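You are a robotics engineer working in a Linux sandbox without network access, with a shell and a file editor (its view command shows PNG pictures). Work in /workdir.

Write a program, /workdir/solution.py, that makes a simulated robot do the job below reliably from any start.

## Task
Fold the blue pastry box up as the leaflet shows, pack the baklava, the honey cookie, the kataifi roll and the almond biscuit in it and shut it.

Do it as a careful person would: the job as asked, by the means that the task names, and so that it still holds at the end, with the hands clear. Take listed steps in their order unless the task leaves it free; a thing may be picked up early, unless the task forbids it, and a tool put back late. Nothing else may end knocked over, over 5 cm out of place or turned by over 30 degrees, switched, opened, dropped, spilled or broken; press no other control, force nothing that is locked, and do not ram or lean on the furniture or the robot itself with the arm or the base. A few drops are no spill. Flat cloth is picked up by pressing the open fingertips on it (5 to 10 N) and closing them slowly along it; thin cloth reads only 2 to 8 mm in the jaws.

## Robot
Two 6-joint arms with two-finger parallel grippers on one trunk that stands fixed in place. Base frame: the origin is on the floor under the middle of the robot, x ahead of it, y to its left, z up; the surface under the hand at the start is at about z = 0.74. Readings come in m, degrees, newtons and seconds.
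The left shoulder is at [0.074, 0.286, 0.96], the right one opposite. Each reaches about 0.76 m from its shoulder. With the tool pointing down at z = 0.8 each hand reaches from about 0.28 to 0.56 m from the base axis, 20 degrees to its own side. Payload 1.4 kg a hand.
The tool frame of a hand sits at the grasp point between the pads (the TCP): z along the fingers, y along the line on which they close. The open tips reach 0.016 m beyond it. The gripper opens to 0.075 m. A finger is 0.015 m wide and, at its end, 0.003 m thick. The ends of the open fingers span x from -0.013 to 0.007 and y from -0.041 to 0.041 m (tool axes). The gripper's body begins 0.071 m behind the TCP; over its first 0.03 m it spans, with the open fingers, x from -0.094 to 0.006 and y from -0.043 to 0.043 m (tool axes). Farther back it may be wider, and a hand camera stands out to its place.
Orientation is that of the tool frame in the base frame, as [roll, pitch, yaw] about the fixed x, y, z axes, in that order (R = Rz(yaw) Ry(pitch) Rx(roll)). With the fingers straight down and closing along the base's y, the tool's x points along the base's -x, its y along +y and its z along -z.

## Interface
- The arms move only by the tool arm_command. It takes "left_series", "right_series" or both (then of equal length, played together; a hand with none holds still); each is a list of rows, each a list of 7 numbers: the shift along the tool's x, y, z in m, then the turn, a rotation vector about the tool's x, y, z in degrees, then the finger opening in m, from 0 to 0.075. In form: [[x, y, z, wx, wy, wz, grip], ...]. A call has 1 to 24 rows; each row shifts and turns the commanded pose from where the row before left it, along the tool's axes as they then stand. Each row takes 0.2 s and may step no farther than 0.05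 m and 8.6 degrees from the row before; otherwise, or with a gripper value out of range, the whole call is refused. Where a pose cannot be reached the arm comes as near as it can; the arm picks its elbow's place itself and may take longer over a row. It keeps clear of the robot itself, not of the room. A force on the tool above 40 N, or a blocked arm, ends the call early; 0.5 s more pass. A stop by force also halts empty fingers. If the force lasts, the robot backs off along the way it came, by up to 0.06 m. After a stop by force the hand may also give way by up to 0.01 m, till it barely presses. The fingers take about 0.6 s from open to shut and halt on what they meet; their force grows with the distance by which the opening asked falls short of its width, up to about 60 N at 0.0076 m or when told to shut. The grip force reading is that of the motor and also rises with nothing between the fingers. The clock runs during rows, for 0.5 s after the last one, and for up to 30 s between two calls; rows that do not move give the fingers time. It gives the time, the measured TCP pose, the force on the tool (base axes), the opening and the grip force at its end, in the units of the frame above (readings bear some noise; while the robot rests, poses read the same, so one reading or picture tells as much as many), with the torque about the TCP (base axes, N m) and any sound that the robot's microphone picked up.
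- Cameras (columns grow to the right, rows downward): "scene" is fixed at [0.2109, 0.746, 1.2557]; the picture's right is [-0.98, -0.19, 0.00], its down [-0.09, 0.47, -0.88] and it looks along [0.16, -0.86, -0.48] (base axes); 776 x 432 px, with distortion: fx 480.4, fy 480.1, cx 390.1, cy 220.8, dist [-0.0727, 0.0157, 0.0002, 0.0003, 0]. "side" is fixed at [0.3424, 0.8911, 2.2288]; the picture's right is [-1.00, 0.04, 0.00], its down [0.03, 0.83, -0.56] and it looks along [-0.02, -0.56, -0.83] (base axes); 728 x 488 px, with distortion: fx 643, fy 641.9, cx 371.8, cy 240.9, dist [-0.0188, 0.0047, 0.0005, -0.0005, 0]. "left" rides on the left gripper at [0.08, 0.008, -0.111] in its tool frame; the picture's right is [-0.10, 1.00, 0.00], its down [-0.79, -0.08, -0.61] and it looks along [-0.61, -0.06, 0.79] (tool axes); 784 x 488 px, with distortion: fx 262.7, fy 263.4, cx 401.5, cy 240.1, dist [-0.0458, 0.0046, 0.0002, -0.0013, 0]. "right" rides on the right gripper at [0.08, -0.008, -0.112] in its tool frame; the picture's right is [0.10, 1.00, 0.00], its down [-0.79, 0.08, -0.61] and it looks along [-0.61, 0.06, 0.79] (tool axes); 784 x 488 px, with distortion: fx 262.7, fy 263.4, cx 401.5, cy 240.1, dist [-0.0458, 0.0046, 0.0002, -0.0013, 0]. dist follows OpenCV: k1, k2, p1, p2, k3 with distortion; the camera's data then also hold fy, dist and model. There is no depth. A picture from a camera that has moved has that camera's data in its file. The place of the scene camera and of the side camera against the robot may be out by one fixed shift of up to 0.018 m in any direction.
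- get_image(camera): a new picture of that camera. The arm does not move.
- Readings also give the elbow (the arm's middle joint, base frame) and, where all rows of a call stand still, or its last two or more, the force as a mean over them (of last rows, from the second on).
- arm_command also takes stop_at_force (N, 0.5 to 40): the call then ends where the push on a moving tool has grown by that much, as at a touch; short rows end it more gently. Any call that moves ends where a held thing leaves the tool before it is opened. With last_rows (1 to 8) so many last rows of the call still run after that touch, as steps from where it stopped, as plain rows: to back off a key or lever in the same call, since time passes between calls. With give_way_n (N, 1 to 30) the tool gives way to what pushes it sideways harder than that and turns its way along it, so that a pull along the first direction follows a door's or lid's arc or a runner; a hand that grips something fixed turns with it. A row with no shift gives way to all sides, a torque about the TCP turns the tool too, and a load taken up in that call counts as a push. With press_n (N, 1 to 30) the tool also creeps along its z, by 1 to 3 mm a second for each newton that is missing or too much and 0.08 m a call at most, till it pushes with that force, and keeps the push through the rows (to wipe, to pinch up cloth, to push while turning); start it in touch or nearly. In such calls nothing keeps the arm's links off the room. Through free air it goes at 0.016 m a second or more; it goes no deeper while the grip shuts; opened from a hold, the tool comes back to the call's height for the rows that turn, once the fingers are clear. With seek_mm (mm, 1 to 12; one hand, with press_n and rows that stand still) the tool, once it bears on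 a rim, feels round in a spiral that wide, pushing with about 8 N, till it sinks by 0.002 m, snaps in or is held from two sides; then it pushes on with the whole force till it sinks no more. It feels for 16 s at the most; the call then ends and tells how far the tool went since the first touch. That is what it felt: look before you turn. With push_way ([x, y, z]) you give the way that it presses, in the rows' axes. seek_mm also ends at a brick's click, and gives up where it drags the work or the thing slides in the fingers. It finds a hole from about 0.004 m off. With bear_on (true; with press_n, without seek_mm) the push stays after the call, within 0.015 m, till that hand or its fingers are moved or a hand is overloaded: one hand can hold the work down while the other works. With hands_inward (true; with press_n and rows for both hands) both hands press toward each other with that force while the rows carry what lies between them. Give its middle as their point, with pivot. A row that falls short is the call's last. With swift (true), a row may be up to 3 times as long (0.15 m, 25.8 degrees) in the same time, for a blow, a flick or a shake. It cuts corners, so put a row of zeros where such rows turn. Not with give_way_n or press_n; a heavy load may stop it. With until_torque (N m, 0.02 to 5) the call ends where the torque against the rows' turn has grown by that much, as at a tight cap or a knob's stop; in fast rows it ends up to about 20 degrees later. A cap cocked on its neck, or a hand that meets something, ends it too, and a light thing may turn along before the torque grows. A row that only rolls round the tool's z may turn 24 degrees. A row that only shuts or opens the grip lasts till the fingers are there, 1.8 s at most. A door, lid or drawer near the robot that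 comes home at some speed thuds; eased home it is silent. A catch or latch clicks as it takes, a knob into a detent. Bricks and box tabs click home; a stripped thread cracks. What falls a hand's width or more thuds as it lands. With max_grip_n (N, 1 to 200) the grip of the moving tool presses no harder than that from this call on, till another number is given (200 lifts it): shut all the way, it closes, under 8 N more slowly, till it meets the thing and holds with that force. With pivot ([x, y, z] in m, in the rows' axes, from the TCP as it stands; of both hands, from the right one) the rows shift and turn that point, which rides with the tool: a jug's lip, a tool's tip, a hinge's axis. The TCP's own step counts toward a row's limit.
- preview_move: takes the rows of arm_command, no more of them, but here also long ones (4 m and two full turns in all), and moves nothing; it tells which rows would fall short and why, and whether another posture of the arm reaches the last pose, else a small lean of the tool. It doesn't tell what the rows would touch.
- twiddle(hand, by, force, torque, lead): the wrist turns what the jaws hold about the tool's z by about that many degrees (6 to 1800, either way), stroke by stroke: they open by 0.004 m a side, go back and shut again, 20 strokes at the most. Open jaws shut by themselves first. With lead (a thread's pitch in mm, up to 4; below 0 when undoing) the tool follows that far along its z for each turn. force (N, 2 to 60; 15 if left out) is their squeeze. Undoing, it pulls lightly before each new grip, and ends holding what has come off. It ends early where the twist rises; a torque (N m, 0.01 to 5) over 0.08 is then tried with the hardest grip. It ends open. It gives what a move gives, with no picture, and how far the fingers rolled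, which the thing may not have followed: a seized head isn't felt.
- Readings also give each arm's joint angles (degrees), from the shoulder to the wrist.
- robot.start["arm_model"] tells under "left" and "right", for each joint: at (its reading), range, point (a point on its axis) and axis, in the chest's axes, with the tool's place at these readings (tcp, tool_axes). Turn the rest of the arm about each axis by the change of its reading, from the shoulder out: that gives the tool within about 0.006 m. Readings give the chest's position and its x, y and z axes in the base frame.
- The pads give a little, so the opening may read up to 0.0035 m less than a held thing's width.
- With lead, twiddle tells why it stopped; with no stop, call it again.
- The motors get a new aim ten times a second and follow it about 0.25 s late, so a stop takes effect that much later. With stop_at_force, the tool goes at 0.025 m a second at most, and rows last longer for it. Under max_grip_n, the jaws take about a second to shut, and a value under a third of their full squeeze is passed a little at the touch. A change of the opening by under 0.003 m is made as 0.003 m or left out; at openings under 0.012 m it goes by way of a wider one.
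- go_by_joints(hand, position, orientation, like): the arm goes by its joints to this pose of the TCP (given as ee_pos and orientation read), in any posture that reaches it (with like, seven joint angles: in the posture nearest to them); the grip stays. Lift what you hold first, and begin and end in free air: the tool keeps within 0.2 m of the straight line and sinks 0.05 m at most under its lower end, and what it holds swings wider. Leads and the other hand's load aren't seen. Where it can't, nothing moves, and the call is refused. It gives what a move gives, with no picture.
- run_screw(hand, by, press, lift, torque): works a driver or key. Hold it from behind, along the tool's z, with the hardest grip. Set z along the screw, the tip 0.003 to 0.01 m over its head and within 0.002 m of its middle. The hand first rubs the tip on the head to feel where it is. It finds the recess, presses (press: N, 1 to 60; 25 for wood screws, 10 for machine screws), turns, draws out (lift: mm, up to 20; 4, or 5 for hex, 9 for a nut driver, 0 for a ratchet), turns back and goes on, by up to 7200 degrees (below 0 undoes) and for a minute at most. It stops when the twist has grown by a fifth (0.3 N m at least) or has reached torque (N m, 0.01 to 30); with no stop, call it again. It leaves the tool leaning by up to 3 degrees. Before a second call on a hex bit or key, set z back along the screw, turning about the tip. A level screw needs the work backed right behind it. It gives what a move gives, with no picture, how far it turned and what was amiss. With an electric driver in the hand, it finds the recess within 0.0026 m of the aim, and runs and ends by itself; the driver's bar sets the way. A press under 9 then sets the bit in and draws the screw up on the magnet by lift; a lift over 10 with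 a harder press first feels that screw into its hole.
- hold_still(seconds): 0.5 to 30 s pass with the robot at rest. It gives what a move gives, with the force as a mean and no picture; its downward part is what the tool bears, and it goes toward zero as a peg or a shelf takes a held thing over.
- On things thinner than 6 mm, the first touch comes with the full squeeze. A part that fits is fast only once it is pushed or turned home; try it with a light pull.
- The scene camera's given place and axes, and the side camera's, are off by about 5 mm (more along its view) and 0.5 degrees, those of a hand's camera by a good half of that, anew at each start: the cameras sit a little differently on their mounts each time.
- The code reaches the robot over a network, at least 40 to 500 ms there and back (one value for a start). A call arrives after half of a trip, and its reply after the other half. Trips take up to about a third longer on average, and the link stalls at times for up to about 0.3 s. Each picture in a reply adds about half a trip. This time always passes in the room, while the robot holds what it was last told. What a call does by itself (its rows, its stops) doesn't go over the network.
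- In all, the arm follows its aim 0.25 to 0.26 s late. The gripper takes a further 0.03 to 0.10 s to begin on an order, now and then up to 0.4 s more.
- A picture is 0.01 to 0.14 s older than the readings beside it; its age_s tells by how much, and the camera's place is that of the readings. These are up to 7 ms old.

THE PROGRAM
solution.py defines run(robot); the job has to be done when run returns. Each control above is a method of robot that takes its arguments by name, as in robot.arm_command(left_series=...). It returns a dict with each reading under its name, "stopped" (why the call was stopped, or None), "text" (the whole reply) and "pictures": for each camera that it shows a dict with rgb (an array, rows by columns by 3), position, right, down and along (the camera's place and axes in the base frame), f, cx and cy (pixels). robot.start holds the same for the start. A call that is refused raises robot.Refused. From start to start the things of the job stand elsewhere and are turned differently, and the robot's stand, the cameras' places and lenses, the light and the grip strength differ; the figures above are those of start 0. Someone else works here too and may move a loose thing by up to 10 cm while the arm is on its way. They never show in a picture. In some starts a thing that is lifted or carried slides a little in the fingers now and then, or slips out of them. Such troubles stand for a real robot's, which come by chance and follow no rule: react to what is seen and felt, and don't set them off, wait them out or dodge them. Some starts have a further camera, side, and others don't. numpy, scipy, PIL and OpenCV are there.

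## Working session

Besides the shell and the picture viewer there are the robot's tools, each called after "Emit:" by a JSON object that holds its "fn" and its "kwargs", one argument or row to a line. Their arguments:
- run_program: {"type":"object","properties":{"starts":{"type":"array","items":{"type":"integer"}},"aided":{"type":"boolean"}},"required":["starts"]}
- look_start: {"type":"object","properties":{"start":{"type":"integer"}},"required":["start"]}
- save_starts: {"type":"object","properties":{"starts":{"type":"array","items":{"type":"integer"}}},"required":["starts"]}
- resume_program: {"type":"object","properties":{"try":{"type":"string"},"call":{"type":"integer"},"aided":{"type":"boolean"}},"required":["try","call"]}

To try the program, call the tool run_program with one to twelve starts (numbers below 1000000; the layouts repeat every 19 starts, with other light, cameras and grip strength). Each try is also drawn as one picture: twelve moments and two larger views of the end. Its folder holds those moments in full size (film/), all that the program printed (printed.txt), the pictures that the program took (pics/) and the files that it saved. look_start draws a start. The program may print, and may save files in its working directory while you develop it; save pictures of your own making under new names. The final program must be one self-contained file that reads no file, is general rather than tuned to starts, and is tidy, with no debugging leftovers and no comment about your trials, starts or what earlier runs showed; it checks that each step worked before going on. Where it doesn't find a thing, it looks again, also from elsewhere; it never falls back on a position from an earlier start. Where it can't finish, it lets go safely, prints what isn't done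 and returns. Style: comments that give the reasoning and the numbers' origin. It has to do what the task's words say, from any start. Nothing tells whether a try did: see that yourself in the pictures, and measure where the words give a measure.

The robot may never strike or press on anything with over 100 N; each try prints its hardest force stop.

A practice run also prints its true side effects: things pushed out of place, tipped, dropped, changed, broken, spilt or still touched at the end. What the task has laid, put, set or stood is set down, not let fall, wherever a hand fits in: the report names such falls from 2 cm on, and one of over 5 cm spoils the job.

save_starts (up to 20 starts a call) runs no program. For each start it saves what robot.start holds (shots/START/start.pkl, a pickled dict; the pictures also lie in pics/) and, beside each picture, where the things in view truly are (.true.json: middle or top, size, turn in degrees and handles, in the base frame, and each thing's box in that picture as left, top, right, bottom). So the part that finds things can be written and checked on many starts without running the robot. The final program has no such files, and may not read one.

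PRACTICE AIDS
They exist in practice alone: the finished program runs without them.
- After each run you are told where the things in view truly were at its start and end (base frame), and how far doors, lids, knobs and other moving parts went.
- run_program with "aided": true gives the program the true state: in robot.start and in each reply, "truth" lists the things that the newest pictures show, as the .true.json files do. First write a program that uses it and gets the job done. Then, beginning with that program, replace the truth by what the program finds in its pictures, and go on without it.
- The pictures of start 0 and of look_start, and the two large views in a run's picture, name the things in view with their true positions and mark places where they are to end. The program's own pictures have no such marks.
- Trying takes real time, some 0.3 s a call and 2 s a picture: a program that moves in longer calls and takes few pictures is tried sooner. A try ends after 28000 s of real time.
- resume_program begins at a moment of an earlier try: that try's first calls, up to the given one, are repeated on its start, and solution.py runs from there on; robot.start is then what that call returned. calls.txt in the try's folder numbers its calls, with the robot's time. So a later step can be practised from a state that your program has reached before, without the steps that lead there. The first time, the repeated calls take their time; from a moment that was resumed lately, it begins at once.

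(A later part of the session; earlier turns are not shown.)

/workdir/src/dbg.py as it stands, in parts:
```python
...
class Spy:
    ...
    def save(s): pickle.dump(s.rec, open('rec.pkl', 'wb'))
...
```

View /tmp/a119.png

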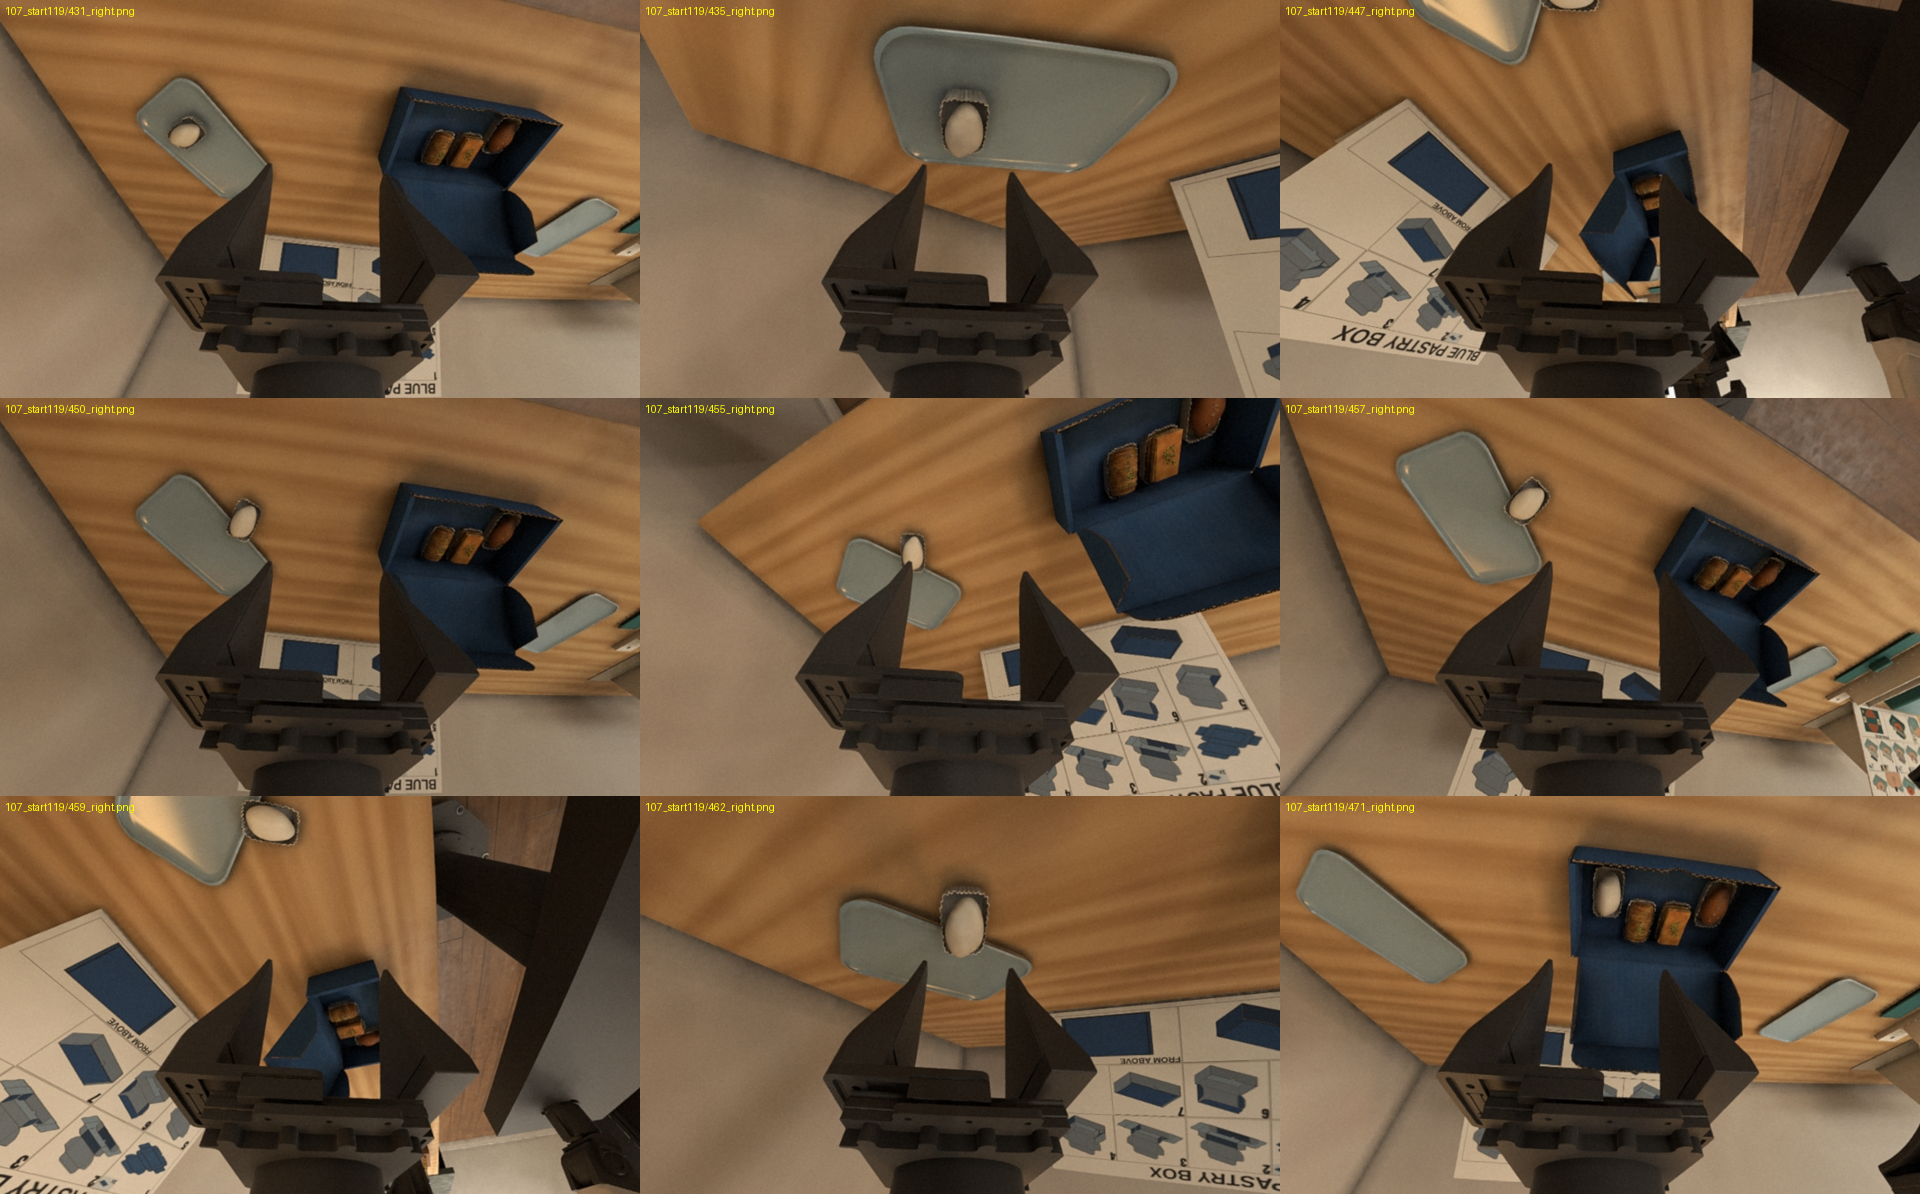

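View /tmp/in.png

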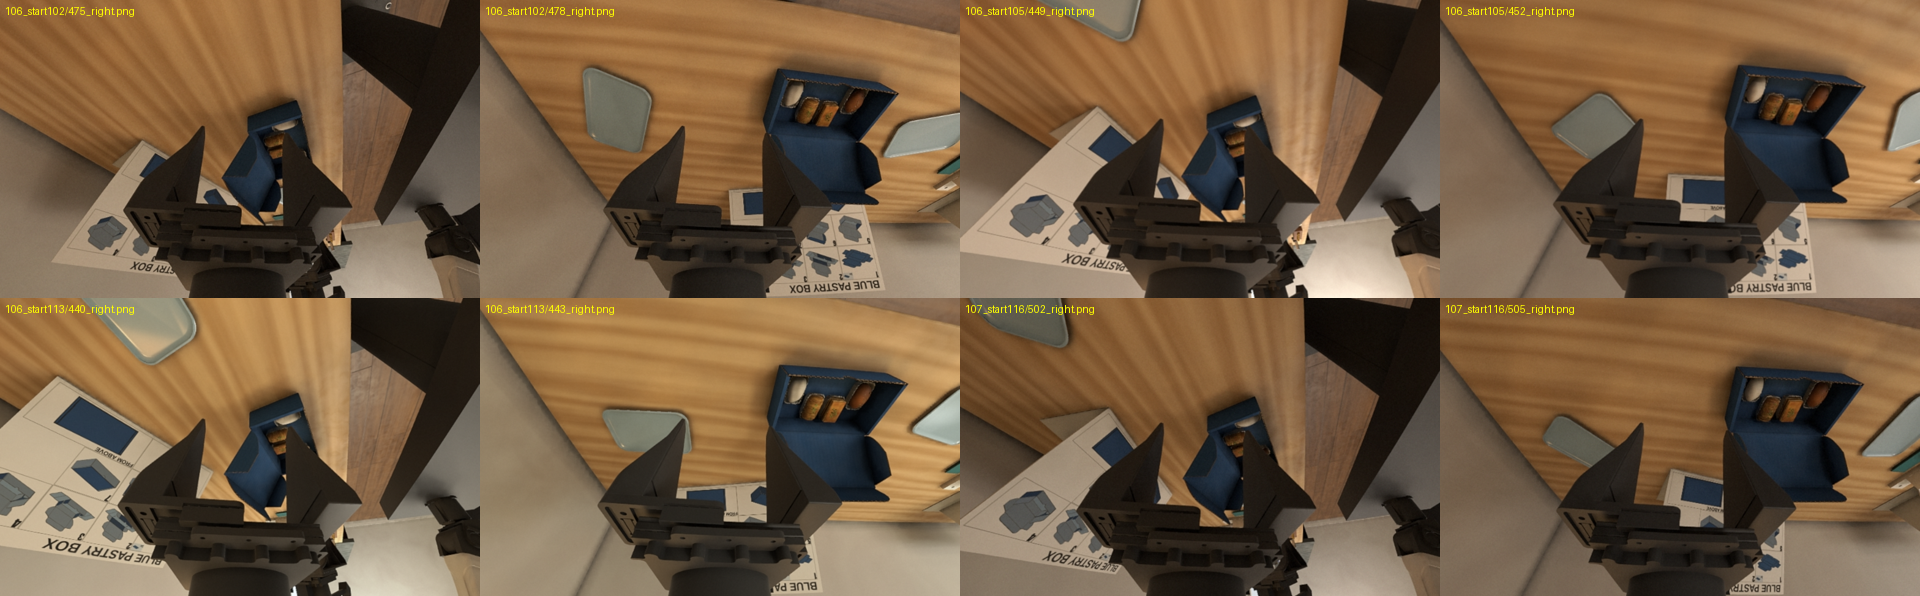

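```bash
cd /workdir && python3 - <<'E'
from PIL import Image, ImageDraw
def tile(files,out,cols,w=640):
    ims=[]
    for f in files:
        im=Image.open(f).convert('RGB'); im=im.resize((w,int(w*im.size[1]/im.size[0])))
        ImageDraw.Draw(im).text((5,5),f.replace('runs/','').replace('/pics',''),fill=(255,255,0)); ims.append(im)
    h=max(i.size[1] for i in ims); rows=(len(ims)+cols-1)//cols
    M=Image.new('RGB',(cols*w,rows*h))
    for k,i in enumerate(ims): M.paste(i,((k%cols)*w,(k//cols)*h))
    M.save(out)
tile([f'runs/106_start104/pics/{n}_right.png' for n in (418,422,439,445,450,483)],'/tmp/a104.png',3)
E
cmp solution.py runs/107_start142/solution.py && cmp solution.py runs/106_start101/solution.py && echo "same file as in both batches"
wc -l solution.py; grep -n "^import\|^from" solution.py; grep -n -i "open(\|imread\|imwrite\|pickle\|truth\|np.load\|np.save\|debug\|todo\|trial" solution.py; grep -n "print(" solution.py; grep -n -i "start [0-9]\|earlier run\|runs\b" solution.py; python3 -m pyflakes solution.py 2>&1 | head
```

```text
same file as in both batches
1949 solution.py
13:import itertools
14:import re
15:from collections import namedtuple
16:from functools import partial
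18:import cv2
19:import numpy as np
20:from scipy import ndimage
21:from scipy.spatial.distance import cdist
22:from scipy.spatial.transform import Rotation
1212:                print('Beginning again: %s.' % trouble)
1568:                print('Broken off: %s.' % trouble)
1570:            print('Done:' if step.done() else 'Not yet done:', step.name)
1943:        print('The box is folded, packed and shut.')
1945:        print('Gave up: %s. Not done: %s.' % (trouble, ', '.join(step.name for step in left)))
1949:            print('The hands could not be lifted clear: %s.' % trouble)
python3.13: No module named pyflakes
```

View /tmp/a104.png

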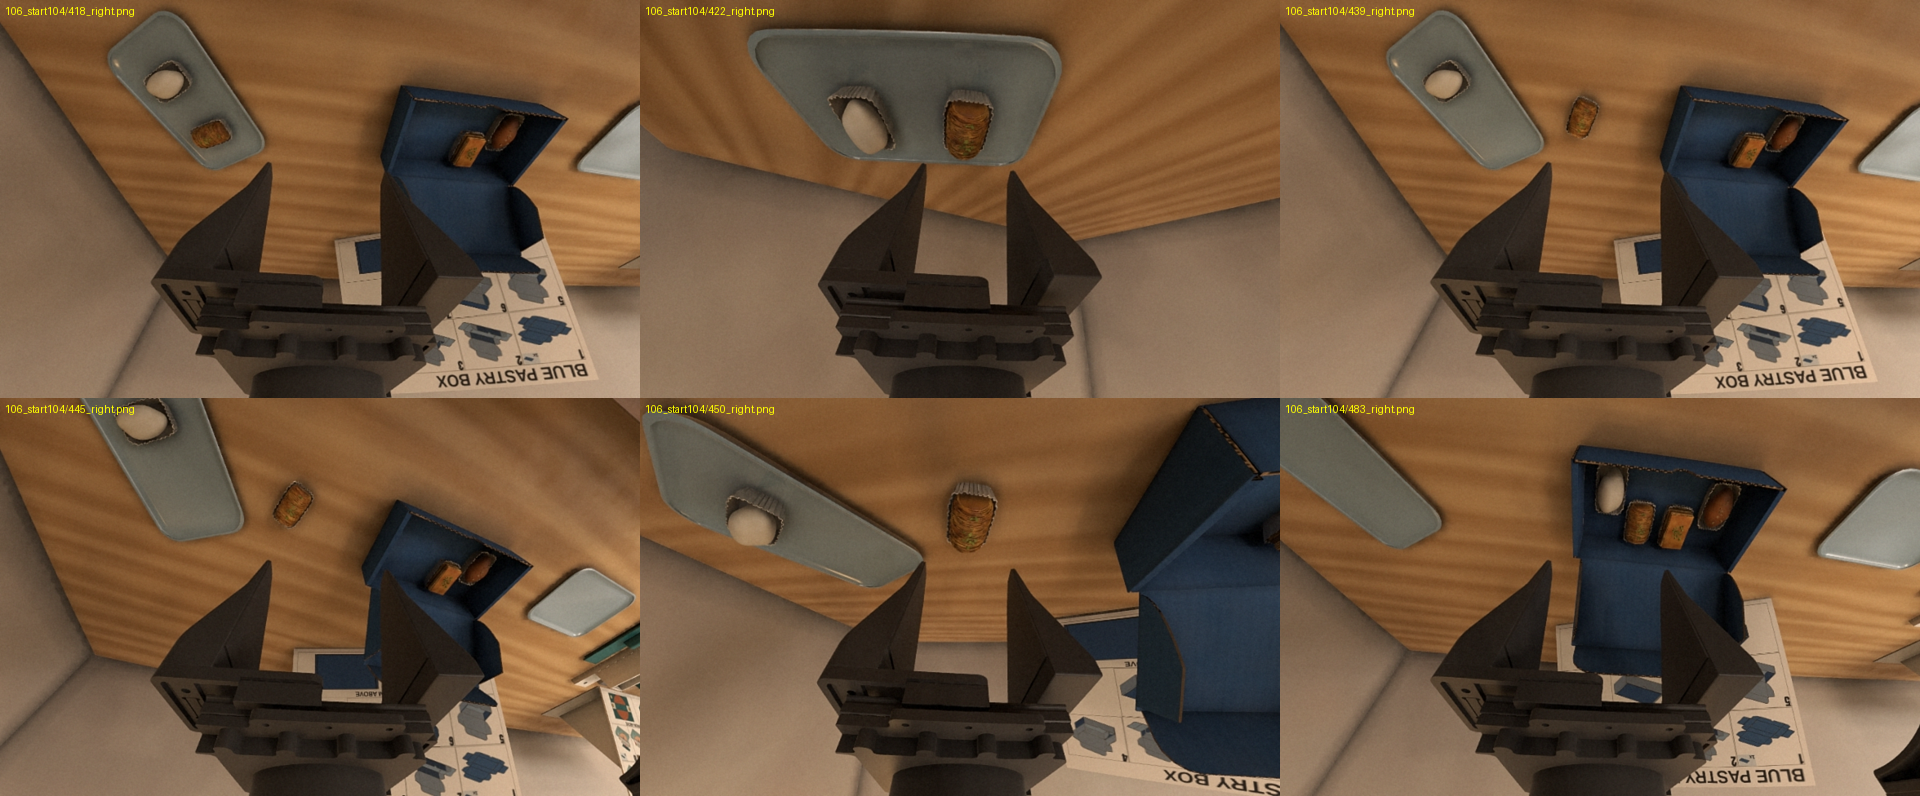

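```bash
cd /workdir && grep -H -v "^Done:\|^The box is folded" runs/106_start*/printed.txt runs/107_start*/printed.txt; echo; grep -l "The box is folded, packed and shut" runs/106_start*/printed.txt runs/107_start*/printed.txt | wc -l
```

```text
runs/106_start104/printed.txt:Broken off: a move was stopped.
runs/106_start104/printed.txt:Not yet done: pack the kataifi roll
runs/106_start107/printed.txt:Beginning again: the left arm cannot reach.
runs/107_start114/printed.txt:Not yet done: lock the left end
runs/107_start116/printed.txt:Not yet done: raise the back wall
runs/107_start119/printed.txt:Broken off: a move was stopped.
runs/107_start119/printed.txt:Not yet done: pack the almond biscuit
runs/107_start130/printed.txt:Not yet done: lock the left end

20
```

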